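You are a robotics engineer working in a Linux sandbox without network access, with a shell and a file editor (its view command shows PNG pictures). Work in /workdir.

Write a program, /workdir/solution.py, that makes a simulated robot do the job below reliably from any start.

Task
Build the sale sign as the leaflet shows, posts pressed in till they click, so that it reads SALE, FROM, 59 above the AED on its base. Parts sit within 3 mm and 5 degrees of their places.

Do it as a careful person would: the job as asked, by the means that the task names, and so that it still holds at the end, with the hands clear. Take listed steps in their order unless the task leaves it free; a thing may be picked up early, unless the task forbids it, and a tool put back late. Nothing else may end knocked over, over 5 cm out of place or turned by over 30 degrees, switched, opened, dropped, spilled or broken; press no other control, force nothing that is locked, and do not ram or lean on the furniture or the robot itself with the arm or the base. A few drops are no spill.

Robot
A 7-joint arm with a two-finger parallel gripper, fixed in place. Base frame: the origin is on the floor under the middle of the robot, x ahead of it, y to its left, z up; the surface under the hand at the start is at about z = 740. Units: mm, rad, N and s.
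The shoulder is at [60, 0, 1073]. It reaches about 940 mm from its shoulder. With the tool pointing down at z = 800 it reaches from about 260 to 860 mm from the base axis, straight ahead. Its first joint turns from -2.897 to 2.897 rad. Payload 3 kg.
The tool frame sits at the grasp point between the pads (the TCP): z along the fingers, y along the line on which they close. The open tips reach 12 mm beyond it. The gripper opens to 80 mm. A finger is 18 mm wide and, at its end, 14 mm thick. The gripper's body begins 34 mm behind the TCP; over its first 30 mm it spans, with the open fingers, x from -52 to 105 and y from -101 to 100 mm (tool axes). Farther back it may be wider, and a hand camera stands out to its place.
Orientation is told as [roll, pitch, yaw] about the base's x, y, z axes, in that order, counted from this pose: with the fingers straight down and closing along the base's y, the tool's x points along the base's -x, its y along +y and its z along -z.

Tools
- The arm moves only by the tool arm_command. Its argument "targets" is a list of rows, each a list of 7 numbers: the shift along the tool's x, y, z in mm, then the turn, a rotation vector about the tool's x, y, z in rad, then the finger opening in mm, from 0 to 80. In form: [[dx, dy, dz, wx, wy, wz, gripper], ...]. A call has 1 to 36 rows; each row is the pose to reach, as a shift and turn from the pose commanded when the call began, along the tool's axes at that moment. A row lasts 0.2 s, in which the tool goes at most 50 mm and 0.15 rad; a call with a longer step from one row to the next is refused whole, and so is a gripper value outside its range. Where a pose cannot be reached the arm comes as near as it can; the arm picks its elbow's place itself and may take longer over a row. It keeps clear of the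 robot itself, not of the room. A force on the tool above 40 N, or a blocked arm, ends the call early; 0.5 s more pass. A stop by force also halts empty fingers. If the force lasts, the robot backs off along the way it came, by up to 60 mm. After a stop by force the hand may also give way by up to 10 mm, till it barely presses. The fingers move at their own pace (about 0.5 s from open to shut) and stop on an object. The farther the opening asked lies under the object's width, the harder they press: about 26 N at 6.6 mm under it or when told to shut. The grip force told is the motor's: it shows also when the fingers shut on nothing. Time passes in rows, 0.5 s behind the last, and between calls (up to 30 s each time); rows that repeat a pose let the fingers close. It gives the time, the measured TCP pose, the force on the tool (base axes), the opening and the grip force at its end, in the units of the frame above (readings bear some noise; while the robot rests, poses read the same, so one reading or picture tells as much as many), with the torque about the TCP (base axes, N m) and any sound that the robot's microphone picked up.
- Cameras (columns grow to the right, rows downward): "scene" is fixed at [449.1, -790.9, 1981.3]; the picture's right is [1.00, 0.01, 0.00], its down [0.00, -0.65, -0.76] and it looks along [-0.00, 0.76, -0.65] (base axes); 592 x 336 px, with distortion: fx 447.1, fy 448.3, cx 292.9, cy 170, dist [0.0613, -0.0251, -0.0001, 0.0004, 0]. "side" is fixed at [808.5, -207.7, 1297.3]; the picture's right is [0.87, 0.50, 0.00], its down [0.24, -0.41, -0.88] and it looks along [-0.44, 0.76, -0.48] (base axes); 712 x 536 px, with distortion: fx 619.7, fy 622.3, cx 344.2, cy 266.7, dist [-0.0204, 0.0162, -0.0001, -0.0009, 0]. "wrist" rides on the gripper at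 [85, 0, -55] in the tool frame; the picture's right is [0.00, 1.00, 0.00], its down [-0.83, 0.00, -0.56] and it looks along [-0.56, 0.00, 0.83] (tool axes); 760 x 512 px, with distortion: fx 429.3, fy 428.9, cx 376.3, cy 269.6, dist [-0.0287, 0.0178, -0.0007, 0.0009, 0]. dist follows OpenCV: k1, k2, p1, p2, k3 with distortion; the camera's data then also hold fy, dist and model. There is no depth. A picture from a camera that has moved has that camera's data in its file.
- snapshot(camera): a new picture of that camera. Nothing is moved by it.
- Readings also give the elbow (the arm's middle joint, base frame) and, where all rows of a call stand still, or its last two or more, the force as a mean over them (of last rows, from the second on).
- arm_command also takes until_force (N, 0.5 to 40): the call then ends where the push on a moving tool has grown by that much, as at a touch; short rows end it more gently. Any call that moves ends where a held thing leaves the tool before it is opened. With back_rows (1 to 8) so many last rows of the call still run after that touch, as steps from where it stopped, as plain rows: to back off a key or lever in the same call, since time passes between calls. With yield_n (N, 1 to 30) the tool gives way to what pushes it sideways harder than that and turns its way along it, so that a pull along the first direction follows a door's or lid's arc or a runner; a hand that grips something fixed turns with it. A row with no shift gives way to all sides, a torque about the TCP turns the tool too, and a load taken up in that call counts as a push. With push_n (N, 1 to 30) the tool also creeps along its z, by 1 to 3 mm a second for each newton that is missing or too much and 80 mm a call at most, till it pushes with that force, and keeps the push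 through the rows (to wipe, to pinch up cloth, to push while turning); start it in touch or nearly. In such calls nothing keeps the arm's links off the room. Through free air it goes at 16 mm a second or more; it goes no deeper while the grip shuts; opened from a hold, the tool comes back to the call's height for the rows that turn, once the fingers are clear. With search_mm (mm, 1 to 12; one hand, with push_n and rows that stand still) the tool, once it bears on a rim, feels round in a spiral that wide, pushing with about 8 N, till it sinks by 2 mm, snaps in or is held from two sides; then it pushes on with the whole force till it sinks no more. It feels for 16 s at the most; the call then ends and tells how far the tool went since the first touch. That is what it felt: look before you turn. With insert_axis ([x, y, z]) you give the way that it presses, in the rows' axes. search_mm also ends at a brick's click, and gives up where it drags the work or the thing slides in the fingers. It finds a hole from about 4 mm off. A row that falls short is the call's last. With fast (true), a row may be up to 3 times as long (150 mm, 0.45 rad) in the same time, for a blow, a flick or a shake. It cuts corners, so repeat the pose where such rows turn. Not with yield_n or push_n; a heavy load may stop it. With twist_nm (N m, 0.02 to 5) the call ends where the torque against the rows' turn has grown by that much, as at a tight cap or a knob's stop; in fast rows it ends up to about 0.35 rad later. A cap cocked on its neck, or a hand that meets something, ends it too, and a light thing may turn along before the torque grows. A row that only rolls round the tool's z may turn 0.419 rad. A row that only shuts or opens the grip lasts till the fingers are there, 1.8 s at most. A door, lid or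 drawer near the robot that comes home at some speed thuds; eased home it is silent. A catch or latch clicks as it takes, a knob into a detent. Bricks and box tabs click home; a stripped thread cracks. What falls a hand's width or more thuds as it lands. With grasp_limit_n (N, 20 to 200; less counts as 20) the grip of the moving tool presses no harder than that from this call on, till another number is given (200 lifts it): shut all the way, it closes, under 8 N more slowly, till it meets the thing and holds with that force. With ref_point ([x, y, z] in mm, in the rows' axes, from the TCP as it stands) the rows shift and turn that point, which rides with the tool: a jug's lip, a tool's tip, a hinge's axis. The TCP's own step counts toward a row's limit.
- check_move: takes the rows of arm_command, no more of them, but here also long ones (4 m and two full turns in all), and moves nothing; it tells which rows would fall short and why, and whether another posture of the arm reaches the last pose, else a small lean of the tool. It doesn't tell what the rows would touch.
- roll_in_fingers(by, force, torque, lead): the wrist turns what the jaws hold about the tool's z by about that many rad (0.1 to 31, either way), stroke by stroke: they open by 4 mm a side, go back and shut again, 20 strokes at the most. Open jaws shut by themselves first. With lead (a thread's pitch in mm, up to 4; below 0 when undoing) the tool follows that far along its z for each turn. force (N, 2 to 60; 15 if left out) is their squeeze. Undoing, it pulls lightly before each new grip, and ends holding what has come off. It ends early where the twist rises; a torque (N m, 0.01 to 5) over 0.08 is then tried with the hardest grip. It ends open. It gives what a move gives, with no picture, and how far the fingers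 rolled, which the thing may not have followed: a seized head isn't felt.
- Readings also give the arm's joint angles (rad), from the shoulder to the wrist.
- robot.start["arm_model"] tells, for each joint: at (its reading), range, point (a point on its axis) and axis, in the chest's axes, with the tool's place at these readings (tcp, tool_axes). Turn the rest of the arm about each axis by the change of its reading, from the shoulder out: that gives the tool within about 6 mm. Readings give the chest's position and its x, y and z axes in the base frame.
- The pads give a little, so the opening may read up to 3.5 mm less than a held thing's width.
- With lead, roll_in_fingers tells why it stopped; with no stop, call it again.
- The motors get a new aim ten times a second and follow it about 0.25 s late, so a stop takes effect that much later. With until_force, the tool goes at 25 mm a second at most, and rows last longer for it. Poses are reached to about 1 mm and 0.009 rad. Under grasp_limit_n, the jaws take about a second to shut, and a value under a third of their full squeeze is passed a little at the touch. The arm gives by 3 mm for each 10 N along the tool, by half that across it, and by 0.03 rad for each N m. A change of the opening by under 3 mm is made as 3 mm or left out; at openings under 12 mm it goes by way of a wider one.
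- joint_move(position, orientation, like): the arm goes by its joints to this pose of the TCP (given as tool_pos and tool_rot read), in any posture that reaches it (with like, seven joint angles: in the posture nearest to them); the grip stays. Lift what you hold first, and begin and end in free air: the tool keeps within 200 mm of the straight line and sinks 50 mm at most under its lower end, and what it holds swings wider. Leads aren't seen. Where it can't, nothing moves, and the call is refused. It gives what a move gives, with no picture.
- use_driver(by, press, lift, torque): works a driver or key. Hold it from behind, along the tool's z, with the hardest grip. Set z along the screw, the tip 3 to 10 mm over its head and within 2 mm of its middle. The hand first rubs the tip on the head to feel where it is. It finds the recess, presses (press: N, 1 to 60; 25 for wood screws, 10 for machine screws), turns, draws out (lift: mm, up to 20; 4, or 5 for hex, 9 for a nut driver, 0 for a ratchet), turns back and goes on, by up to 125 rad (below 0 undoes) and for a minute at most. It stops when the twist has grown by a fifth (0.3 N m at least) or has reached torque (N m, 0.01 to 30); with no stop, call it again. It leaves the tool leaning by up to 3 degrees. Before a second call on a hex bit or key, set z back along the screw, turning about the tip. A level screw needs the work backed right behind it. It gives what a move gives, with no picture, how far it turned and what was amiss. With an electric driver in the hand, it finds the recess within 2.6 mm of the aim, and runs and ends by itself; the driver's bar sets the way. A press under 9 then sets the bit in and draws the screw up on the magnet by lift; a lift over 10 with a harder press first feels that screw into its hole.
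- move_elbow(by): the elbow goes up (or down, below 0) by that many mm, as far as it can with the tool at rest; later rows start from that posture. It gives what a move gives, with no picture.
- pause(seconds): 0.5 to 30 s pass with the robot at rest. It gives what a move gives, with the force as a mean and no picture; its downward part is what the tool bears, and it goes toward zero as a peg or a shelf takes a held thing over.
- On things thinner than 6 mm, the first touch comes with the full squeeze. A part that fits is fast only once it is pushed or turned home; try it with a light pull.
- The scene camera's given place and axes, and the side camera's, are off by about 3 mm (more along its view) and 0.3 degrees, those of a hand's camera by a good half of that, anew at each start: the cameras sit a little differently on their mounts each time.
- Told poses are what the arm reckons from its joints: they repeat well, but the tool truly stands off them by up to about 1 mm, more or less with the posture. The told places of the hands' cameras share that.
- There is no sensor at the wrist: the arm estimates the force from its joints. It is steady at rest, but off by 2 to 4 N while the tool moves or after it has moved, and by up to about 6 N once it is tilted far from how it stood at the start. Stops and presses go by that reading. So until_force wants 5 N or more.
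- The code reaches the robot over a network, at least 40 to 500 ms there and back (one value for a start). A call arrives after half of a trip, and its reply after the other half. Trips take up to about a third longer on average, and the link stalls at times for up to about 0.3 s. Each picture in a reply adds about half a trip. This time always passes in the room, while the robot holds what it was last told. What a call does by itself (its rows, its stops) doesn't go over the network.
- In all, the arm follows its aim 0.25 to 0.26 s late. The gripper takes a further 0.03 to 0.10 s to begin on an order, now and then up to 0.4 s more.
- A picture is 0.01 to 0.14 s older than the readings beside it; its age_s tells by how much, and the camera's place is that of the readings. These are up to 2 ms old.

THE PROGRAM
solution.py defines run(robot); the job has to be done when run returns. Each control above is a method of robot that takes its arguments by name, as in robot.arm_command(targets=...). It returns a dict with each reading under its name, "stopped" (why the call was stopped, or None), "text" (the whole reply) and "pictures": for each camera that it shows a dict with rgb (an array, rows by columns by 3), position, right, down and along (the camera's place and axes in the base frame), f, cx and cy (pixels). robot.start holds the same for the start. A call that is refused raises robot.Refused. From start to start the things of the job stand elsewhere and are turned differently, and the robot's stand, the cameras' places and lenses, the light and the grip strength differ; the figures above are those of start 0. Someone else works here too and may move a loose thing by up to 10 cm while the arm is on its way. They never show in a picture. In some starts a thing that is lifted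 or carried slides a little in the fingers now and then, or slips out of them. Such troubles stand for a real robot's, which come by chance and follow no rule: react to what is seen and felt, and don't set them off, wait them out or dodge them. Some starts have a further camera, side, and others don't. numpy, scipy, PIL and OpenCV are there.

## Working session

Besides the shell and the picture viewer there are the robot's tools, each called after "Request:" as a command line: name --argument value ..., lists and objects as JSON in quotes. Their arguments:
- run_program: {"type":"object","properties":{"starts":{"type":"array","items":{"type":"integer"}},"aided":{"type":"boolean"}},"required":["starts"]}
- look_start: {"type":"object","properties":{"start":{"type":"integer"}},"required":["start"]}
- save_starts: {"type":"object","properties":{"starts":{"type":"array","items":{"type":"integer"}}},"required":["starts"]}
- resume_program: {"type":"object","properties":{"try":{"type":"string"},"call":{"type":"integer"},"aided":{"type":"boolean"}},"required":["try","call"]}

Start 0 reads:
time_s: 0.0
tool_pos: [50.9, 427.9, 1096.8]
tool_rot: [0.0, 0.0, 0.0]
contact_force: [0.0, 0.0, 0.0]
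torque: [0.0, 0.0, 0.0]
opening: 80.1
finger_force: 0.0
joint angles: [1.141, -0.419, 0.41, 2.402, 0.18, 1.134, 1.443]
elbow: [5.2, -39.9, 1391.9]
chest position: [-0.2, 0.1, 1073.0]
chest axes: [[1.0, 0.0, 0.0], [0.0, 1.0, 0.0], [0.0, 0.0, 1.0]]
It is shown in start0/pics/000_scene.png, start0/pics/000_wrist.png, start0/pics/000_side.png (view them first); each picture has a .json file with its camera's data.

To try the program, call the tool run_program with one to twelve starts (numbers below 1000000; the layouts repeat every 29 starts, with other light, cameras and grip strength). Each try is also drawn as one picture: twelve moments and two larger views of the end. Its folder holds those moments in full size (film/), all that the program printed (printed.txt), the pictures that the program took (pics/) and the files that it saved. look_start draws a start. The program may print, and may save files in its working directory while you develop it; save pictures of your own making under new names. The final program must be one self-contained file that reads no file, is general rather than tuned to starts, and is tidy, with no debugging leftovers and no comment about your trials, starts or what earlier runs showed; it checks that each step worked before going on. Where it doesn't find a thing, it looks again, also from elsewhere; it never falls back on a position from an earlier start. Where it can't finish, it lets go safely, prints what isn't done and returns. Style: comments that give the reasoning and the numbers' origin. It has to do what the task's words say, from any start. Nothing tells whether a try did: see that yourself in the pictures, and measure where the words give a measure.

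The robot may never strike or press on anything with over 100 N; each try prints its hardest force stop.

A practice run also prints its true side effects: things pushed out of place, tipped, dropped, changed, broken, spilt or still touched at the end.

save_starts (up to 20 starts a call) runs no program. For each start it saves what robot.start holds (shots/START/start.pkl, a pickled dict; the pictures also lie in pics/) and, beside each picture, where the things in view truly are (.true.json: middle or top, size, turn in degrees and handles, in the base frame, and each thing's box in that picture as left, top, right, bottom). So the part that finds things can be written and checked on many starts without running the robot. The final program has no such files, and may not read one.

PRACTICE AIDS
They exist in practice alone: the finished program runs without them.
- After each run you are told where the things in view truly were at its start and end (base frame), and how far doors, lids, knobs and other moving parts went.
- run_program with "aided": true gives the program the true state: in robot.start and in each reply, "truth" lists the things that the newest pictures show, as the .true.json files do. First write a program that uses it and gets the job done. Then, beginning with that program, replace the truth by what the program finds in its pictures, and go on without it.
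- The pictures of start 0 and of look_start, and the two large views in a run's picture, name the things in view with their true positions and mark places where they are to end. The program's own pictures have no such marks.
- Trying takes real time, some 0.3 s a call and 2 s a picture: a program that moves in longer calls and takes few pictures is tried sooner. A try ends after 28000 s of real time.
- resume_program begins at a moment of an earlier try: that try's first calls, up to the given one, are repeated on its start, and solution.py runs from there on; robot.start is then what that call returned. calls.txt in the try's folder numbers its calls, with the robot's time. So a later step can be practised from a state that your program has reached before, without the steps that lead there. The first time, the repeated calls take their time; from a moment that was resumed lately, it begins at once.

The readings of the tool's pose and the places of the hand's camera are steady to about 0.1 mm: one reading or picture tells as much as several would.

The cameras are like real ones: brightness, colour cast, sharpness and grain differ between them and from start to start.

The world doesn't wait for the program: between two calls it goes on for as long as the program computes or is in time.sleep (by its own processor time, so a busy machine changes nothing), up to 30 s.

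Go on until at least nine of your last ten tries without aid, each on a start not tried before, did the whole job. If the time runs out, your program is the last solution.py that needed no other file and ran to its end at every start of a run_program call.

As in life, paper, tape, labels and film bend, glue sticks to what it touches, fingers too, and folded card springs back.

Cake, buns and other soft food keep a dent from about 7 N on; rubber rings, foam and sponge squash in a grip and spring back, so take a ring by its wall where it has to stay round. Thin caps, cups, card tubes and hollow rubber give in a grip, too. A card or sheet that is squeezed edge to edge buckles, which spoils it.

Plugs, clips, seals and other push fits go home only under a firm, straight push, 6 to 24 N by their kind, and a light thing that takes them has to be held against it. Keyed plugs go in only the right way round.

```bash
cd /workdir; ls -laR . | head -50; cat start0/pics/*.json; nproc; free -g; python3 -V
```

```text
.:
total 16
drwxr-xr-x  4 agent agent 4096 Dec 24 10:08 .
drwxr-xr-x 22 root  root  4096 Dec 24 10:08 ..
drwxr-xr-x  2 agent agent 4096 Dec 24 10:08 pics
drwxr-xr-x  3 agent agent 4096 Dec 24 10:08 start0

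./pics:
total 8
drwxr-xr-x 2 agent agent 4096 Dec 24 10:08 .
drwxr-xr-x 4 agent agent 4096 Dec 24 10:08 ..

./start0:
total 12
drwxr-xr-x 3 agent agent 4096 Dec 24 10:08 .
drwxr-xr-x 4 agent agent 4096 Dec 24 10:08 ..
drwxr-xr-x 2 agent agent 4096 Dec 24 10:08 pics

./start0/pics:
total 1280
drwxr-xr-x 2 agent agent   4096 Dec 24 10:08 .
drwxr-xr-x 3 agent agent   4096 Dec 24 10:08 ..
-rw-r--r-- 1 agent agent    272 Jan  1  1970 000_scene.json
-rw-r--r-- 1 agent agent 278351 Jan  1  1970 000_scene.png
-rw-r--r-- 1 agent agent    275 Jan  1  1970 000_side.json
-rw-r--r-- 1 agent agent 456206 Jan  1  1970 000_side.png
-rw-r--r-- 1 agent agent    272 Jan  1  1970 000_wrist.json
-rw-r--r-- 1 agent agent 552522 Jan  1  1970 000_wrist.png
{"position": [449.1, -790.9, 1981.3], "right": [1.0, 0.0065, 0.0], "down": [0.0042, -0.6494, -0.7604], "along": [-0.0049, 0.7604, -0.6494], "f": 447.1, "cx": 292.9, "cy": 170.0, "fy": 448.3, "dist": [0.0613, -0.0251, -0.0001, 0.0004, 0], "model": "radial", "age_s": 0.035}{"position": [808.5, -207.7, 1297.3], "right": [0.8671, 0.4981, 0.0], "down": [0.2378, -0.414, -0.8787], "along": [-0.4377, 0.7619, -0.4775], "f": 619.7, "cx": 344.2, "cy": 266.7, "fy": 622.3, "dist": [-0.0204, 0.0162, -0.0001, -0.0009, 0], "model": "radial", "age_s": 0.036}{"position": [-34.9, 427.5, 1151.2], "right": [-0.0012, 1.0, 0.0002], "down": [0.8269, 0.0009, 0.5623], "along": [0.5623, 0.0009, -0.8269], "f": 429.3, "cx": 376.3, "cy": 269.6, "fy": 428.9, "dist": [-0.0287, 0.0178, -0.0007, 0.0009, 0], "model": "radial", "age_s": 0.029}2
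               total        used        free      shared  buff/cache   available
Mem:               3           0           3           0           0           3
Swap:              0           0           0
Python 3.13.15
```

View /workdir/start0/pics/000_scene.png

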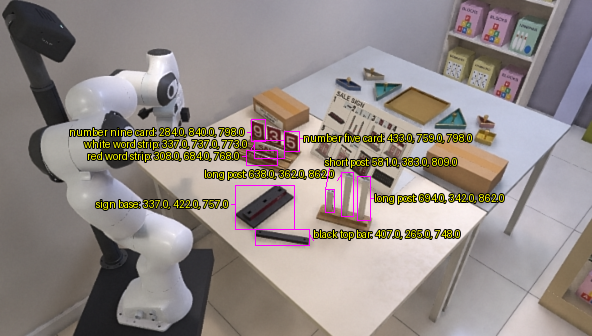

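View /workdir/start0/pics/000_wrist.png

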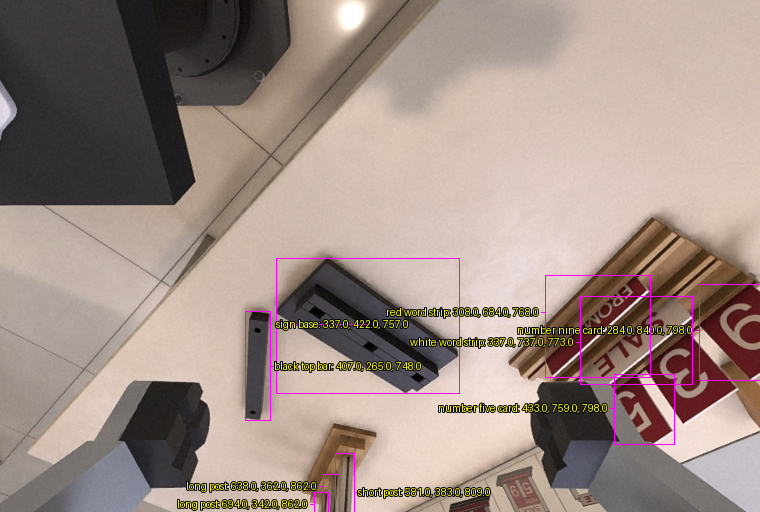

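View /workdir/start0/pics/000_side.png

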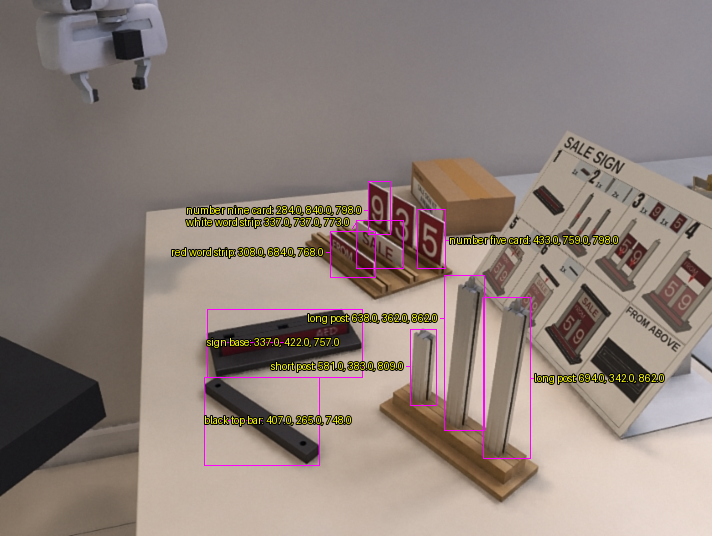

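Request:
save_starts --starts '[0,1,2,3,4,5,6,7,8,9,10,11,12,13,14,15,16,17,18,19]'

```text
shots/0: start.pkl, pics/000_scene.true.json, pics/000_wrist.true.json, pics/000_side.true.json
shots/1: start.pkl, pics/000_scene.true.json, pics/000_wrist.true.json, pics/000_side.true.json
shots/2: start.pkl, pics/000_scene.true.json, pics/000_wrist.true.json, pics/000_side.true.json
shots/3: start.pkl, pics/000_scene.true.json, pics/000_wrist.true.json, pics/000_side.true.json
shots/4: start.pkl, pics/000_scene.true.json, pics/000_wrist.true.json, pics/000_side.true.json
shots/5: start.pkl, pics/000_scene.true.json, pics/000_wrist.true.json, pics/000_side.true.json
shots/6: start.pkl, pics/000_scene.true.json, pics/000_wrist.true.json, pics/000_side.true.json
shots/7: start.pkl, pics/000_scene.true.json, pics/000_wrist.true.json, pics/000_side.true.json
shots/8: start.pkl, pics/000_scene.true.json, pics/000_wrist.true.json, pics/000_side.true.json
shots/9: start.pkl, pics/000_scene.true.json, pics/000_wrist.true.json, pics/000_side.true.json
shots/10: start.pkl, pics/000_scene.true.json, pics/000_wrist.true.json, pics/000_side.true.json
shots/11: start.pkl, pics/000_scene.true.json, pics/000_wrist.true.json, pics/000_side.true.json
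shots/12: start.pkl, pics/000_scene.true.json, pics/000_wrist.true.json, pics/000_side.true.json
shots/13: start.pkl, pics/000_scene.true.json, pics/000_wrist.true.json, pics/000_side.true.json
shots/14: start.pkl, pics/000_scene.true.json, pics/000_wrist.true.json, pics/000_side.true.json
shots/15: start.pkl, pics/000_scene.true.json, pics/000_wrist.true.json, pics/000_side.true.json
shots/16: start.pkl, pics/000_scene.true.json, pics/000_wrist.true.json, pics/000_side.true.json
shots/17: start.pkl, pics/000_scene.true.json, pics/000_wrist.true.json, pics/000_side.true.json
shots/18: start.pkl, pics/000_scene.true.json, pics/000_wrist.true.json, pics/000_side.true.json
shots/19: start.pkl, pics/000_scene.true.json, pics/000_wrist.true.json, pics/000_side.true.json
```

```bash
cd /workdir; ls -R shots | head -40; cat shots/0/*.json shots/0/pics/*.true.json 2>/dev/null| head -200; pip list 2>/dev/null
```

```text
shots:
0
1
10
11
12
13
14
15
16
17
18
19
2
3
4
5
6
7
8
9

shots/0:
pics
start.pkl

shots/0/pics:
000_scene.json
000_scene.png
000_scene.true.json
000_side.json
000_side.png
000_side.true.json
000_wrist.json
000_wrist.png
000_wrist.true.json

shots/1:
pics
start.pkl
{"time_s": 0.0, "things": [{"name": "sign base", "centre": [337.0, 422.0, 757.0], "size": [220.0, 100.0, 34.0], "yaw": 48.0, "tilt": 0, "foot_top_z": [740.0, 774.0], "box": [235, 185, 294, 229]}, {"name": "number nine card", "centre": [284.0, 840.0, 798.0], "size": [70.0, 3.0, 100.0], "yaw": -28.0, "tilt": 0, "foot_top_z": [748.0, 848.0], "box": [251, 119, 265, 141]}, {"name": "number five card", "centre": [433.0, 759.0, 798.0], "size": [70.0, 3.0, 100.0], "yaw": -28.0, "tilt": 0, "foot_top_z": [748.0, 848.0], "box": [284, 131, 299, 151]}, {"name": "red word strip", "centre": [308.0, 684.0, 768.0], "size":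 [152.0, 3.0, 40.0], "yaw": -28.0, "tilt": 0, "foot_top_z": [748.0, 788.0], "box": [246, 150, 277, 165]}, {"name": "white word strip", "centre": [337.0, 737.0, 773.0], "size": [152.0, 3.0, 50.0], "yaw": -28.0, "tilt": 0, "foot_top_z": [748.0, 798.0], "box": [254, 140, 284, 158]}, {"name": "black top bar", "centre": [407.0, 265.0, 748.0], "size": [196.0, 22.0, 16.0], "yaw": -11.0, "tilt": 0, "foot_top_z": [740.0, 756.0], "box": [255, 229, 309, 245]}, {"name": "long post", "centre": [638.0, 362.0, 862.0], "size": [22.0, 16.0, 223.0], "yaw": -20.0, "tilt": 0, "foot_top_z": [751.0, 974.0], "box": [341, 172, 353, 216]}, {"name": "short post", "centre": [581.0, 383.0, 809.0], "size": [22.0, 16.0, 116.0], "yaw": -20.0, "tilt": 0, "foot_top_z": [751.0, 867.0], "box": [325, 189, 334, 212]}, {"name": "long post", "centre": [694.0, 342.0, 862.0], "size": [22.0, 16.0, 223.0], "yaw": -20.0, "tilt": 0, "foot_top_z": [751.0, 974.0], "box": [357, 176, 370, 220]}]}{"time_s": 0.0, "things": [{"name": "sign base", "centre": [337.0, 422.0, 757.0], "size": [220.0, 100.0, 34.0], "yaw": 48.0, "tilt": 0, "foot_top_z": [740.0, 774.0], "box": [207, 309, 362, 377]}, {"name": "number nine card", "centre": [284.0, 840.0, 798.0], "size": [70.0, 3.0, 100.0], "yaw": -28.0, "tilt": 0, "foot_top_z": [748.0, 848.0], "box": [368, 181, 390, 234]}, {"name": "number five card", "centre": [433.0, 759.0, 798.0], "size": [70.0, 3.0, 100.0], "yaw": -28.0, "tilt": 0, "foot_top_z": [748.0, 848.0], "box": [417, 209, 445, 268]}, {"name": "red word strip", "centre": [308.0, 684.0, 768.0], "size": [152.0, 3.0, 40.0], "yaw": -28.0, "tilt": 0, "foot_top_z": [748.0, 788.0], "box": [330, 231, 375, 277]}, {"name": "white word strip", "centre": [337.0, 737.0, 773.0], "size": [152.0, 3.0, 50.0], "yaw": -28.0, "tilt": 0, "foot_top_z":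 [748.0, 798.0], "box": [356, 220, 403, 268]}, {"name": "black top bar", "centre": [407.0, 265.0, 748.0], "size": [196.0, 22.0, 16.0], "yaw": -11.0, "tilt": 0, "foot_top_z": [740.0, 756.0], "box": [204, 377, 319, 465]}, {"name": "long post", "centre": [638.0, 362.0, 862.0], "size": [22.0, 16.0, 223.0], "yaw": -20.0, "tilt": 0, "foot_top_z": [751.0, 974.0], "box": [444, 275, 484, 430]}, {"name": "short post", "centre": [581.0, 383.0, 809.0], "size": [22.0, 16.0, 116.0], "yaw": -20.0, "tilt": 0, "foot_top_z": [751.0, 867.0], "box": [410, 329, 436, 405]}, {"name": "long post", "centre": [694.0, 342.0, 862.0], "size": [22.0, 16.0, 223.0], "yaw": -20.0, "tilt": 0, "foot_top_z": [751.0, 974.0], "box": [483, 297, 530, 458]}]}{"time_s": 0.0, "things": [{"name": "sign base", "centre": [337.0, 422.0, 757.0], "size": [220.0, 100.0, 34.0], "yaw": 48.0, "tilt": 0, "foot_top_z": [740.0, 774.0], "box": [276, 258, 459, 393]}, {"name": "number nine card", "centre": [284.0, 840.0, 798.0], "size": [70.0, 3.0, 100.0], "yaw": -28.0, "tilt": 0, "foot_top_z": [748.0, 848.0], "box": [699, 284, 781, 380]}, {"name": "number five card", "centre": [433.0, 759.0, 798.0], "size": [70.0, 3.0, 100.0], "yaw": -28.0, "tilt": 0, "foot_top_z": [748.0, 848.0], "box": [614, 374, 674, 444]}, {"name": "red word strip", "centre": [308.0, 684.0, 768.0], "size": [152.0, 3.0, 40.0], "yaw": -28.0, "tilt": 0, "foot_top_z": [748.0, 788.0], "box": [545, 275, 650, 377]}, {"name": "white word strip", "centre": [337.0, 737.0, 773.0], "size": [152.0, 3.0, 50.0], "yaw": -28.0, "tilt": 0, "foot_top_z": [748.0, 798.0], "box": [580, 296, 692, 384]}, {"name": "black top bar", "centre": [407.0, 265.0, 748.0], "size": [196.0, 22.0, 16.0], "yaw": -11.0, "tilt": 0, "foot_top_z": [740.0, 756.0], "box": [245, 311, 270, 420]}, {"name":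 "long post", "centre": [638.0, 362.0, 862.0], "size": [22.0, 16.0, 223.0], "yaw": -20.0, "tilt": 0, "foot_top_z": [751.0, 974.0], "box": [323, 474, 339, 541]}, {"name": "short post", "centre": [581.0, 383.0, 809.0], "size": [22.0, 16.0, 116.0], "yaw": -20.0, "tilt": 0, "foot_top_z": [751.0, 867.0], "box": [335, 453, 354, 529]}, {"name": "long post", "centre": [694.0, 342.0, 862.0], "size": [22.0, 16.0, 223.0], "yaw": -20.0, "tilt": 0, "foot_top_z": [751.0, 974.0], "box": [314, 492, 328, 541]}]}
```

Request:
save_starts --starts '[20,21,22,23,24,25,26,27,28,29,30,31,32,33,34,35,36,37,38,39]'

```text
shots/20: start.pkl, pics/000_scene.true.json, pics/000_wrist.true.json, pics/000_side.true.json
shots/21: start.pkl, pics/000_scene.true.json, pics/000_wrist.true.json, pics/000_side.true.json
shots/22: start.pkl, pics/000_scene.true.json, pics/000_wrist.true.json, pics/000_side.true.json
shots/23: start.pkl, pics/000_scene.true.json, pics/000_wrist.true.json, pics/000_side.true.json
shots/24: start.pkl, pics/000_scene.true.json, pics/000_wrist.true.json, pics/000_side.true.json
shots/25: start.pkl, pics/000_scene.true.json, pics/000_wrist.true.json, pics/000_side.true.json
shots/26: start.pkl, pics/000_scene.true.json, pics/000_wrist.true.json, pics/000_side.true.json
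shots/27: start.pkl, pics/000_scene.true.json, pics/000_wrist.true.json, pics/000_side.true.json
shots/28: start.pkl, pics/000_scene.true.json, pics/000_wrist.true.json, pics/000_side.true.json
shots/29: start.pkl, pics/000_scene.true.json, pics/000_wrist.true.json, pics/000_side.true.json
shots/30: start.pkl, pics/000_scene.true.json, pics/000_wrist.true.json, pics/000_side.true.json
shots/31: start.pkl, pics/000_scene.true.json, pics/000_wrist.true.json, pics/000_side.true.json
shots/32: start.pkl, pics/000_scene.true.json, pics/000_wrist.true.json, pics/000_side.true.json
shots/33: start.pkl, pics/000_scene.true.json, pics/000_wrist.true.json, pics/000_side.true.json
shots/34: start.pkl, pics/000_scene.true.json, pics/000_wrist.true.json, pics/000_side.true.json
shots/35: start.pkl, pics/000_scene.true.json, pics/000_wrist.true.json, pics/000_side.true.json
shots/36: start.pkl, pics/000_scene.true.json, pics/000_wrist.true.json, pics/000_side.true.json
shots/37: start.pkl, pics/000_scene.true.json, pics/000_wrist.true.json, pics/000_side.true.json
shots/38: start.pkl, pics/000_scene.true.json, pics/000_wrist.true.json, pics/000_side.true.json
shots/39: start.pkl, pics/000_scene.true.json, pics/000_wrist.true.json, pics/000_side.true.json
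```

```bash
cd /workdir; python3 -c "
import pickle,json,glob,os
import numpy as np
d=pickle.load(open('shots/0/start.pkl','rb'))
for k,v in d.items():
    if k!='pictures': print(k,v)
for k,v in d['pictures'].items(): print(k,{a:(b if a!='rgb' else b.shape) for a,b in v.items()})
import cv2,scipy,PIL;print(cv2.__version__,scipy.__version__,np.__version__)
for s in range(40):
    if not os.path.exists(f'shots/{s}'): continue
    d=pickle.load(open(f'shots/{s}/start.pkl','rb'))
    print(s,d['tool_pos'],d['tool_rot'],list(d['pictures']),[p['rgb'].shape for p in d['pictures'].values()])
    th={}
    for f in glob.glob(f'shots/{s}/pics/*.true.json'):
        for t in json.load(open(f))['things']:
            th[(t['name'],tuple(t['centre']))]=t
    for k in sorted(th): print('    ',k,th[k]['yaw'],th[k]['size'] , th[k]['tilt'])
" | head -230
```

```text
stopped None
text time_s: 0.0
tool_pos: [50.9, 427.9, 1096.8]
tool_rot: [0.0, 0.0, 0.0]
contact_force: [0.0, 0.0, 0.0]
torque: [0.0, 0.0, 0.0]
opening: 80.1
finger_force: 0.0
joint angles: [1.141, -0.419, 0.41, 2.402, 0.18, 1.134, 1.443]
elbow: [5.2, -39.9, 1391.9]
chest position: [-0.2, 0.1, 1073.0]
chest axes: [[1.0, 0.0, 0.0], [0.0, 1.0, 0.0], [0.0, 0.0, 1.0]]
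time_s 0.0
tool_pos [50.9, 427.9, 1096.8]
tool_rot [0.0, 0.0, 0.0]
contact_force [0.0, 0.0, 0.0]
torque [0.0, 0.0, 0.0]
opening 80.1
finger_force 0.0
joint angles [1.141, -0.419, 0.41, 2.402, 0.18, 1.134, 1.443]
elbow [5.2, -39.9, 1391.9]
chest position [-0.2, 0.1, 1073.0]
chest axes [[1.0, 0.0, 0.0], [0.0, 1.0, 0.0], [0.0, 0.0, 1.0]]
arm_model {'at': [1.14162, -0.41888, 0.40963, 2.40105, 0.17994, 1.13499, 1.44321], 'range': [[-2.86234, 2.86234], [-1.72788, 1.72788], [-2.86234, 2.86234], [0.10472, 3.03687], [-2.86234, 2.86234], [-0.57596, 3.12414], [-3.64774, 2.07694]], 'point': [[60.0, 0.0, 0.0], [60.0, 0.0, 0.0], [6.5, -116.9, 288.7], [5.4, -40.3, 319.5], [39.6, 340.7, 230.8], [39.6, 340.7, 230.8], [50.9, 428.0, 123.8]], 'axis': [[0.0, 0.0, 1.0], [-0.9093, 0.4161, 0.0], [-0.1692, -0.3699, 0.9135], [-0.9855, 0.0508, -0.162], [0.1158, 0.8989, -0.4225], [-0.9918, 0.1278, 0.0002], [-0.0002, -0.0003, -1.0]], 'slides': [False, False, False, False, False, False, False], 'tcp': [50.8, 428.0, 23.8], 'tool_axes': [[-1.0, 0.0006, 0.0002], [0.0006, 1.0, -0.0003], [-0.0002, -0.0003, -1.0]]}
scene {'position': array([ 449.1, -790.9, 1981.3]), 'right': array([1.    , 0.0065, 0.    ]), 'down': array([ 0.0042, -0.6494, -0.7604]), 'along': array([-0.0049,  0.7604, -0.6494]), 'f': 447.1, 'cx': 292.9, 'cy': 170.0, 'fy': 448.3, 'dist': array([ 0.0613, -0.0251, -0.0001,  0.0004,  0.    ]), 'model': 'radial', 'age_s': 0.035, 'rgb': (336, 592, 3)}
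wrist {'position': array([ -34.9,  427.5, 1151.2]), 'right': array([-1.2e-03,  1.0e+00,  2.0e-04]), 'down': array([0.8269, 0.0009, 0.5623]), 'along': array([ 0.5623,  0.0009, -0.8269]), 'f': 429.3, 'cx': 376.3, 'cy': 269.6, 'fy': 428.9, 'dist': array([-0.0287,  0.0178, -0.0007,  0.0009,  0.    ]), 'model': 'radial', 'age_s': 0.029, 'rgb': (512, 760, 3)}
side {'position': array([ 808.5, -207.7, 1297.3]), 'right': array([0.8671, 0.4981, 0.    ]), 'down': array([ 0.2378, -0.414 , -0.8787]), 'along': array([-0.4377,  0.7619, -0.4775]), 'f': 619.7, 'cx': 344.2, 'cy': 266.7, 'fy': 622.3, 'dist': array([-0.0204,  0.0162, -0.0001, -0.0009,  0.    ]), 'model': 'radial', 'age_s': 0.036, 'rgb': (536, 712, 3)}
4.12.0 1.16.1 2.3.5
0 [50.9, 427.9, 1096.8] [0.0, 0.0, 0.0] ['scene', 'wrist', 'side'] [(336, 592, 3), (512, 760, 3), (536, 712, 3)]
     ('black top bar', (407.0, 265.0, 748.0)) -11.0 [196.0, 22.0, 16.0] 0
     ('long post', (638.0, 362.0, 862.0)) -20.0 [22.0, 16.0, 223.0] 0
     ('long post', (694.0, 342.0, 862.0)) -20.0 [22.0, 16.0, 223.0] 0
     ('number five card', (433.0, 759.0, 798.0)) -28.0 [70.0, 3.0, 100.0] 0
     ('number nine card', (284.0, 840.0, 798.0)) -28.0 [70.0, 3.0, 100.0] 0
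     ('red word strip', (308.0, 684.0, 768.0)) -28.0 [152.0, 3.0, 40.0] 0
     ('short post', (581.0, 383.0, 809.0)) -20.0 [22.0, 16.0, 116.0] 0
     ('sign base', (337.0, 422.0, 757.0)) 48.0 [220.0, 100.0, 34.0] 0
     ('white word strip', (337.0, 737.0, 773.0)) -28.0 [152.0, 3.0, 50.0] 0
1 [260.1, 425.2, 1095.7] [0.0, 0.0, 0.0] ['scene', 'wrist', 'side'] [(336, 592, 3), (512, 760, 3), (536, 712, 3)]
     ('black top bar', (572.0, 537.0, 748.0)) 119.0 [196.0, 22.0, 16.0] 0
     ('card rack', (296.0, 694.0, 751.0)) -13.0 [250.0, 175.0, 22.0] 0
     ('long post', (713.0, 281.0, 862.0)) -76.0 [22.0, 16.0, 223.0] 0
     ('long post', (727.0, 223.0, 862.0)) -76.0 [22.0, 16.0, 223.0] 0
     ('number five card', (393.0, 736.0, 798.0)) -13.0 [70.0, 3.0, 100.0] 0
     ('number nine card', (227.0, 774.0, 798.0)) -13.0 [70.0, 3.0, 100.0] 0
     ('number three card', (310.0, 755.0, 798.0)) -13.0 [70.0, 3.0, 100.0] 0
     ('red word strip', (292.0, 631.0, 768.0)) -13.0 [152.0, 3.0, 40.0] 0
     ('short post', (699.0, 339.0, 809.0)) -76.0 [22.0, 16.0, 116.0] 0
     ('sign base', (434.0, 387.0, 757.0)) -172.0 [220.0, 100.0, 34.0] 0
     ('white word strip', (305.0, 689.0, 773.0)) -13.0 [152.0, 3.0, 50.0] 0
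2 [480.0, 73.3, 1046.4] [0.0, 0.0, 0.0] ['scene', 'wrist', 'side'] [(336, 592, 3), (512, 760, 3), (536, 712, 3)]
     ('black top bar', (701.0, 601.0, 748.0)) 147.0 [196.0, 22.0, 16.0] 0
     ('long post', (676.0, 370.0, 862.0)) -74.0 [22.0, 16.0, 223.0] 0
     ('long post', (693.0, 312.0, 862.0)) -74.0 [22.0, 16.0, 223.0] 0
     ('number five card', (370.0, 727.0, 798.0)) -38.0 [70.0, 3.0, 100.0] 0
     ('number nine card', (237.0, 832.0, 798.0)) -38.0 [70.0, 3.0, 100.0] 0
     ('red word strip', (234.0, 675.0, 768.0)) -38.0 [152.0, 3.0, 40.0] 0
     ('short post', (660.0, 428.0, 809.0)) -74.0 [22.0, 16.0, 116.0] 0
     ('sign base', (386.0, 454.0, 757.0)) -79.0 [220.0, 100.0, 34.0] 0
     ('white word strip', (271.0, 722.0, 773.0)) -38.0 [152.0, 3.0, 50.0] 0
3 [-7.4, 417.5, 1035.2] [0.0, 0.0, 0.0] ['scene', 'wrist', 'side'] [(336, 592, 3), (512, 760, 3), (536, 712, 3)]
     ('black top bar', (527.0, 333.0, 748.0)) -30.0 [196.0, 22.0, 16.0] 0
     ('long post', (693.0, 424.0, 862.0)) -52.0 [22.0, 16.0, 223.0] 0
     ('long post', (730.0, 377.0, 862.0)) -52.0 [22.0, 16.0, 223.0] 0
     ('number five card', (411.0, 723.0, 798.0)) -40.0 [70.0, 3.0, 100.0] 0
     ('number nine card', (281.0, 832.0, 798.0)) -40.0 [70.0, 3.0, 100.0] 0
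     ('red word strip', (274.0, 675.0, 768.0)) -40.0 [152.0, 3.0, 40.0] 0
     ('short post', (656.0, 471.0, 809.0)) -52.0 [22.0, 16.0, 116.0] 0
     ('sign base', (508.0, 559.0, 757.0)) 42.0 [220.0, 100.0, 34.0] 0
     ('white word strip', (312.0, 721.0, 773.0)) -40.0 [152.0, 3.0, 50.0] 0
4 [170.4, 497.0, 1081.6] [0.0, 0.0, 0.002] ['scene', 'wrist', 'side'] [(336, 592, 3), (512, 760, 3), (536, 712, 3)]
     ('black top bar', (581.0, 177.0, 748.0)) -72.0 [196.0, 22.0, 16.0] 0
     ('card rack', (191.0, 602.0, 751.0)) -17.0 [250.0, 175.0, 22.0] 0
     ('long post', (730.0, 374.0, 862.0)) -38.0 [22.0, 16.0, 223.0] 0
     ('long post', (777.0, 336.0, 862.0)) -38.0 [22.0, 16.0, 223.0] 0
     ('number five card', (290.0, 636.0, 798.0)) -17.0 [70.0, 3.0, 100.0] 0
     ('number nine card', (128.0, 687.0, 798.0)) -17.0 [70.0, 3.0, 100.0] 0
     ('number three card', (209.0, 662.0, 798.0)) -17.0 [70.0, 3.0, 100.0] 0
     ('red word strip', (181.0, 539.0, 768.0)) -17.0 [152.0, 3.0, 40.0] 0
     ('short post', (683.0, 411.0, 809.0)) -38.0 [22.0, 16.0, 116.0] 0
     ('sign base', (507.0, 499.0, 757.0)) 148.0 [220.0, 100.0, 34.0] 0
     ('white word strip', (199.0, 597.0, 773.0)) -17.0 [152.0, 3.0, 50.0] 0
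5 [319.5, 446.0, 1094.7] [0.0, -0.004, 0.0] ['scene', 'wrist', 'side'] [(336, 592, 3), (512, 760, 3), (536, 712, 3)]
     ('black top bar', (576.0, 605.0, 748.0)) 91.0 [196.0, 22.0, 16.0] 0
     ('card rack', (186.0, 640.0, 751.0)) -54.0 [250.0, 175.0, 22.0] 0
     ('long post', (529.0, 333.0, 862.0)) -72.0 [22.0, 16.0, 223.0] 0
     ('long post', (548.0, 276.0, 862.0)) -72.0 [22.0, 16.0, 223.0] 0
     ('number five card', (286.0, 607.0, 798.0)) -54.0 [70.0, 3.0, 100.0] 0
     ('number nine card', (187.0, 745.0, 798.0)) -54.0 [70.0, 3.0, 100.0] 0
     ('number three card', (237.0, 676.0, 798.0)) -54.0 [70.0, 3.0, 100.0] 0
     ('post holder', (529.0, 333.0, 754.0)) -72.0 [200.0, 70.0, 29.0] 0
     ('red word strip', (141.0, 595.0, 768.0)) -54.0 [152.0, 3.0, 40.0] 0
     ('short post', (510.0, 390.0, 809.0)) -72.0 [22.0, 16.0, 116.0] 0
     ('sign base', (389.0, 493.0, 757.0)) -129.0 [220.0, 100.0, 34.0] 0
     ('white word strip', (190.0, 630.0, 773.0)) -54.0 [152.0, 3.0, 50.0] 0
6 [404.3, 98.1, 1064.3] [0.0, 0.002, 0.002] ['scene', 'wrist', 'side'] [(336, 592, 3), (512, 760, 3), (536, 712, 3)]
     ('black top bar', (523.0, 216.0, 748.0)) 64.0 [196.0, 22.0, 16.0] 0
     ('long post', (641.0, 492.0, 862.0)) -32.0 [22.0, 16.0, 223.0] 0
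     ('long post', (691.0, 461.0, 862.0)) -32.0 [22.0, 16.0, 223.0] 0
     ('number five card', (274.0, 735.0, 798.0)) -16.0 [70.0, 3.0, 100.0] 0
     ('number nine card', (111.0, 781.0, 798.0)) -16.0 [70.0, 3.0, 100.0] 0
     ('red word strip', (168.0, 635.0, 768.0)) -16.0 [152.0, 3.0, 40.0] 0
     ('short post', (590.0, 524.0, 809.0)) -32.0 [22.0, 16.0, 116.0] 0
     ('sign base', (369.0, 413.0, 757.0)) -108.0 [220.0, 100.0, 34.0] 0
     ('white word strip', (185.0, 692.0, 773.0)) -16.0 [152.0, 3.0, 50.0] 0
7 [168.3, 454.8, 1085.1] [0.0, 0.0, 0.002] ['scene', 'wrist', 'side'] [(336, 592, 3), (512, 760, 3), (536, 712, 3)]
     ('black top bar', (676.0, 261.0, 748.0)) -49.0 [196.0, 22.0, 16.0] 0
     ('card rack', (334.0, 624.0, 751.0)) -20.0 [250.0, 175.0, 22.0] 0
     ('long post', (749.0, 346.0, 862.0)) -21.0 [22.0, 16.0, 223.0] 0
     ('long post', (805.0, 324.0, 862.0)) -21.0 [22.0, 16.0, 223.0] 0
     ('number five card', (436.0, 653.0, 798.0)) -20.0 [70.0, 3.0, 100.0] 0
     ('number nine card', (276.0, 711.0, 798.0)) -20.0 [70.0, 3.0, 100.0] 0
     ('number three card', (356.0, 682.0, 798.0)) -20.0 [70.0, 3.0, 100.0] 0
     ('red word strip', (322.0, 561.0, 768.0)) -20.0 [152.0, 3.0, 40.0] 0
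     ('short post', (693.0, 367.0, 809.0)) -21.0 [22.0, 16.0, 116.0] 0
     ('sign base', (436.0, 387.0, 757.0)) -127.0 [220.0, 100.0, 34.0] 0
     ('white word strip', (343.0, 618.0, 773.0)) -20.0 [152.0, 3.0, 50.0] 0
8 [472.9, 110.0, 1023.6] [0.0, 0.0, 0.0] ['scene', 'wrist', 'side'] [(336, 592, 3), (512, 760, 3), (536, 712, 3)]
     ('black top bar', (569.0, 591.0, 748.0)) -52.0 [196.0, 22.0, 16.0] 0
     ('long post', (663.0, 370.0, 862.0)) -49.0 [22.0, 16.0, 223.0] 0
     ('long post', (702.0, 324.0, 862.0)) -49.0 [22.0, 16.0, 223.0] 0
     ('number five card', (301.0, 748.0, 798.0)) -34.0 [70.0, 3.0, 100.0] 0
     ('number nine card', (160.0, 843.0, 798.0)) -34.0 [70.0, 3.0, 100.0] 0
     ('post holder', (663.0, 370.0, 754.0)) -49.0 [200.0, 70.0, 29.0] 0
     ('red word strip', (169.0, 686.0, 768.0)) -34.0 [152.0, 3.0, 40.0] 0
     ('short post', (624.0, 416.0, 809.0)) -49.0 [22.0, 16.0, 116.0] 0
     ('sign base', (435.0, 482.0, 757.0)) 108.0 [220.0, 100.0, 34.0] 0
     ('white word strip', (202.0, 736.0, 773.0)) -34.0 [152.0, 3.0, 50.0] 0
9 [381.0, 410.1, 1051.3] [0.002, 0.0, -0.001] ['scene', 'wrist', 'side'] [(336, 592, 3), (512, 760, 3), (536, 712, 3)]
     ('black top bar', (530.0, 486.0, 748.0)) -66.0 [196.0, 22.0, 16.0] 0
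     ('card rack', (342.0, 728.0, 751.0)) -38.0 [250.0, 175.0, 22.0] 0
     ('long post', (663.0, 291.0, 862.0)) -35.0 [22.0, 16.0, 223.0] 0
     ('long post', (711.0, 256.0, 862.0)) -35.0 [22.0, 16.0, 223.0] 0
     ('number five card', (447.0, 726.0, 798.0)) -38.0 [70.0, 3.0, 100.0] 0
     ('number nine card', (313.0, 830.0, 798.0)) -38.0 [70.0, 3.0, 100.0] 0
     ('number three card', (380.0, 778.0, 798.0)) -38.0 [70.0, 3.0, 100.0] 0
     ('post holder', (663.0, 291.0, 754.0)) -35.0 [200.0, 70.0, 29.0] 0
     ('red word strip', (312.0, 673.0, 768.0)) -38.0 [152.0, 3.0, 40.0] 0
     ('sale sign leaflet', (721.0, 567.0, 873.0)) -43.0 [420.0, 193.0, 265.0] 0
     ('short post', (614.0, 326.0, 809.0)) -35.0 [22.0, 16.0, 116.0] 0
     ('sign base', (416.0, 340.0, 757.0)) -54.0 [220.0, 100.0, 34.0] 0
     ('white word strip', (348.0, 720.0, 773.0)) -38.0 [152.0, 3.0, 50.0] 0
10 [365.5, 244.1, 1101.0] [0.0, 0.0, 0.0] ['scene', 'wrist', 'side'] [(336, 592, 3), (512, 760, 3), (536, 712, 3)]
     ('black top bar', (524.0, 278.0, 748.0)) 118.0 [196.0, 22.0, 16.0] 0
     ('long post', (662.0, 402.0, 862.0)) -40.0 [22.0, 16.0, 223.0] 0
     ('long post', (708.0, 364.0, 862.0)) -40.0 [22.0, 16.0, 223.0] 0
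     ('number five card', (362.0, 625.0, 798.0)) -61.0 [70.0, 3.0, 100.0] 0
     ('number nine card', (279.0, 773.0, 798.0)) -61.0 [70.0, 3.0, 100.0] 0
     ('red word strip', (216.0, 629.0, 768.0)) -61.0 [152.0, 3.0, 40.0] 0
     ('short post', (616.0, 441.0, 809.0)) -40.0 [22.0, 16.0, 116.0] 0
     ('sign base', (393.0, 443.0, 757.0)) -145.0 [220.0, 100.0, 34.0] 0
     ('white word strip', (269.0, 659.0, 773.0)) -61.0 [152.0, 3.0, 50.0] 0
11 [137.0, 393.1, 1085.7] [0.0, 0.0, 0.0] ['scene', 'wrist', 'side'] [(336, 592, 3), (512, 760, 3), (536, 712, 3)]
     ('black top bar', (544.0, 209.0, 748.0)) 126.0 [196.0, 22.0, 16.0] 0
     ('card rack', (234.0, 631.0, 751.0)) -46.0 [250.0, 175.0, 22.0] 0
     ('long post', (640.0, 309.0, 862.0)) -33.0 [22.0, 16.0, 223.0] 0
     ('long post', (691.0, 276.0, 862.0)) -33.0 [22.0, 16.0, 223.0] 0
     ('number five card', (338.0, 613.0, 798.0)) -46.0 [70.0, 3.0, 100.0] 0
     ('number nine card', (220.0, 736.0, 798.0)) -46.0 [70.0, 3.0, 100.0] 0
     ('number three card', (279.0, 675.0, 798.0)) -46.0 [70.0, 3.0, 100.0] 0
     ('red word strip', (196.0, 581.0, 768.0)) -46.0 [152.0, 3.0, 40.0] 0
     ('short post', (590.0, 342.0, 809.0)) -33.0 [22.0, 16.0, 116.0] 0
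     ('sign base', (506.0, 512.0, 757.0)) 75.0 [220.0, 100.0, 34.0] 0
     ('white word strip', (239.0, 622.0, 773.0)) -46.0 [152.0, 3.0, 50.0] 0
12 [480.2, 22.3, 1099.6] [-0.002, 0.0, 0.002] ['scene', 'wrist', 'side'] [(336, 592, 3), (512, 760, 3), (536, 712, 3)]
     ('black top bar', (571.0, 123.0, 748.0)) -68.0 [196.0, 22.0, 16.0] 0
     ('long post', (624.0, 378.0, 862.0)) -12.0 [22.0, 16.0, 223.0] 0
     ('long post', (683.0, 366.0, 862.0)) -12.0 [22.0, 16.0, 223.0] 0
     ('number five card', (370.0, 640.0, 798.0)) -63.0 [70.0, 3.0, 100.0] 0
     ('number nine card', (293.0, 792.0, 798.0)) -63.0 [70.0, 3.0, 100.0] 0
     ('red word strip', (224.0, 650.0, 768.0)) -63.0 [152.0, 3.0, 40.0] 0
     ('short post', (565.0, 390.0, 809.0)) -12.0 [22.0, 16.0, 116.0] 0
     ('sign base', (426.0, 486.0, 757.0)) 26.0 [220.0, 100.0, 34.0] 0
     ('white word strip', (278.0, 677.0, 773.0)) -63.0 [152.0, 3.0, 50.0] 0
13 [350.4, 437.0, 1036.6] [0.002, -0.002, 0.0] ['scene', 'wrist', 'side'] [(336, 592, 3), (512, 760, 3), (536, 712, 3)]
     ('black top bar', (732.0, 519.0, 748.0)) 119.0 [196.0, 22.0, 16.0] 0
     ('card rack', (359.0, 702.0, 751.0)) -68.0 [250.0, 175.0, 22.0] 0
     ('long post', (646.0, 428.0, 862.0)) -63.0 [22.0, 16.0, 223.0] 0
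     ('long post', (673.0, 374.0, 862.0)) -63.0 [22.0, 16.0, 223.0] 0
     ('number five card', (449.0, 646.0, 798.0)) -68.0 [70.0, 3.0, 100.0] 0
     ('number nine card', (386.0, 804.0, 798.0)) -68.0 [70.0, 3.0, 100.0] 0
     ('number three card', (417.0, 725.0, 798.0)) -68.0 [70.0, 3.0, 100.0] 0
     ('post holder', (646.0, 428.0, 754.0)) -63.0 [200.0, 70.0, 29.0] 0
     ('red word strip', (305.0, 670.0, 768.0)) -68.0 [152.0, 3.0, 40.0] 0
     ('short post', (619.0, 481.0, 809.0)) -63.0 [22.0, 16.0, 116.0] 0
     ('sign base', (449.0, 393.0, 757.0)) -55.0 [220.0, 100.0, 34.0] 0
     ('white word strip', (361.0, 692.0, 773.0)) -68.0 [152.0, 3.0, 50.0] 0
14 [400.5, 273.8, 1037.6] [0.0, 0.0, 0.0] ['scene', 'wrist', 'side'] [(336, 592, 3), (512, 760, 3), (536, 712, 3)]
     ('black top bar', (590.0, 597.0, 748.0)) 119.0 [196.0, 22.0, 16.0] 0
     ('long post', (689.0, 302.0, 862.0)) -24.0 [22.0, 16.0, 223.0] 0
     ('long post', (744.0, 277.0, 862.0)) -24.0 [22.0, 16.0, 223.0] 0
     ('number five card', (375.0, 630.0, 798.0)) -58.0 [70.0, 3.0, 100.0] 0
     ('number nine card', (285.0, 775.0, 798.0)) -58.0 [70.0, 3.0, 100.0] 0
     ('post holder', (689.0, 302.0, 754.0)) -24.0 [200.0, 70.0, 29.0] 0
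     ('red word strip', (229.0, 628.0, 768.0)) -58.0 [152.0, 3.0, 40.0] 0
     ('short post', (634.0, 326.0, 809.0)) -24.0 [22.0, 16.0, 116.0] 0
     ('sign base', (400.0, 472.0, 757.0)) -127.0 [220.0, 100.0, 34.0] 0
     ('white word strip', (280.0, 660.0, 773.0)) -58.0 [152.0, 3.0, 50.0] 0
15 [430.5, 223.5, 1077.7] [0.0, 0.002, 0.0] ['scene', 'wrist', 'side'] [(336, 592, 3), (512, 760, 3), (536, 712, 3)]
     ('black top bar', (549.0, 176.0, 748.0)) 18.0 [196.0, 22.0, 16.0] 0
     ('long post', (752.0, 300.0, 862.0)) -26.0 [22.0, 16.0, 223.0] 0
     ('long post', (806.0, 274.0, 862.0)) -26.0 [22.0, 16.0, 223.0] 0
     ('number five card', (384.0, 551.0, 798.0)) -28.0 [70.0, 3.0, 100.0] 0
     ('number nine card', (235.0, 632.0, 798.0)) -28.0 [70.0, 3.0, 100.0] 0
     ('red word strip', (259.0, 476.0, 768.0)) -28.0 [152.0, 3.0, 40.0] 0
     ('short post', (698.0, 326.0, 809.0)) -26.0 [22.0, 16.0, 116.0] 0
     ('sign base', (529.0, 409.0, 757.0)) -99.0 [220.0, 100.0, 34.0] 0
     ('white word strip', (287.0, 529.0, 773.0)) -28.0 [152.0, 3.0, 50.0] 0
16 [70.3, 466.3, 1049.1] [0.0, 0.0, 0.0] ['scene', 'wrist', 'side'] [(336, 592, 3), (512, 760, 3), (536, 712, 3)]
     ('black top bar', (489.0, 383.0, 748.0)) 20.0 [196.0, 22.0, 16.0] 0
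     ('card rack', (108.0, 759.0, 751.0)) -60.0 [250.0, 175.0, 22.0] 0
     ('long post', (633.0, 518.0, 862.0)) -25.0 [22.0, 16.0, 223.0] 0
     ('long post', (687.0, 493.0, 862.0)) -25.0 [22.0, 16.0, 223.0] 0
     ('number five card', (205.0, 716.0, 798.0)) -60.0 [70.0, 3.0, 100.0] 0
     ('number nine card', (121.0, 864.0, 798.0)) -60.0 [70.0, 3.0, 100.0] 0
     ('number three card', (163.0, 790.0, 798.0)) -60.0 [70.0, 3.0, 100.0] 0
     ('red word strip', (59.0, 719.0, 768.0)) -60.0 [152.0, 3.0, 40.0] 0
     ('short post', (579.0, 544.0, 809.0)) -25.0 [22.0, 16.0, 116.0] 0
     ('sign base', (422.0, 580.0, 757.0)) 45.0 [220.0, 100.0, 34.0] 0
     ('white word strip', (111.0, 749.0, 773.0)) -60.0 [152.0, 3.0, 50.0] 0
17 [174.7, 428.2, 1105.0] [0.0, 0.0, 0.001] ['scene', 'wrist', 'side'] [(336, 592, 3), (512, 760, 3), (536, 712, 3)]
     ('black top bar', (409.0, 208.0, 748.0)) 83.0 [196.0, 22.0, 16.0] 0
     ('long post', (731.0, 409.0, 862.0)) -23.0 [22.0, 16.0, 223.0] 0
     ('long post', (786.0, 385.0, 862.0)) -23.0 [22.0, 16.0, 223.0] 0
     ('number five card', (406.0, 687.0, 798.0)) -37.0 [70.0, 3.0, 100.0] 0
     ('number nine card', (271.0, 791.0, 798.0)) -37.0 [70.0, 3.0, 100.0] 0
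     ('red word strip', (271.0, 634.0, 768.0)) -37.0 [152.0, 3.0, 40.0] 0
     ('short post', (676.0, 433.0, 809.0)) -23.0 [22.0, 16.0, 116.0] 0
     ('sign base', (453.0, 475.0, 757.0)) 85.0 [220.0, 100.0, 34.0] 0
     ('white word strip', (307.0, 681.0, 773.0)) -37.0 [152.0, 3.0, 50.0] 0Traceback (most recent call last):
  File "<string>", line 17, in <module>
    for k in sorted(th): print('    ',k,th[k]['yaw'],th[k]['size'] , th[k]['tilt'])
                         ~~~~~^^^^^^^^^^^^^^^^^^^^^^^^^^^^^^^^^^^^^^^^^^^^^^^^^^^^^
BrokenPipeError: [Errno 32] Broken pipe
```

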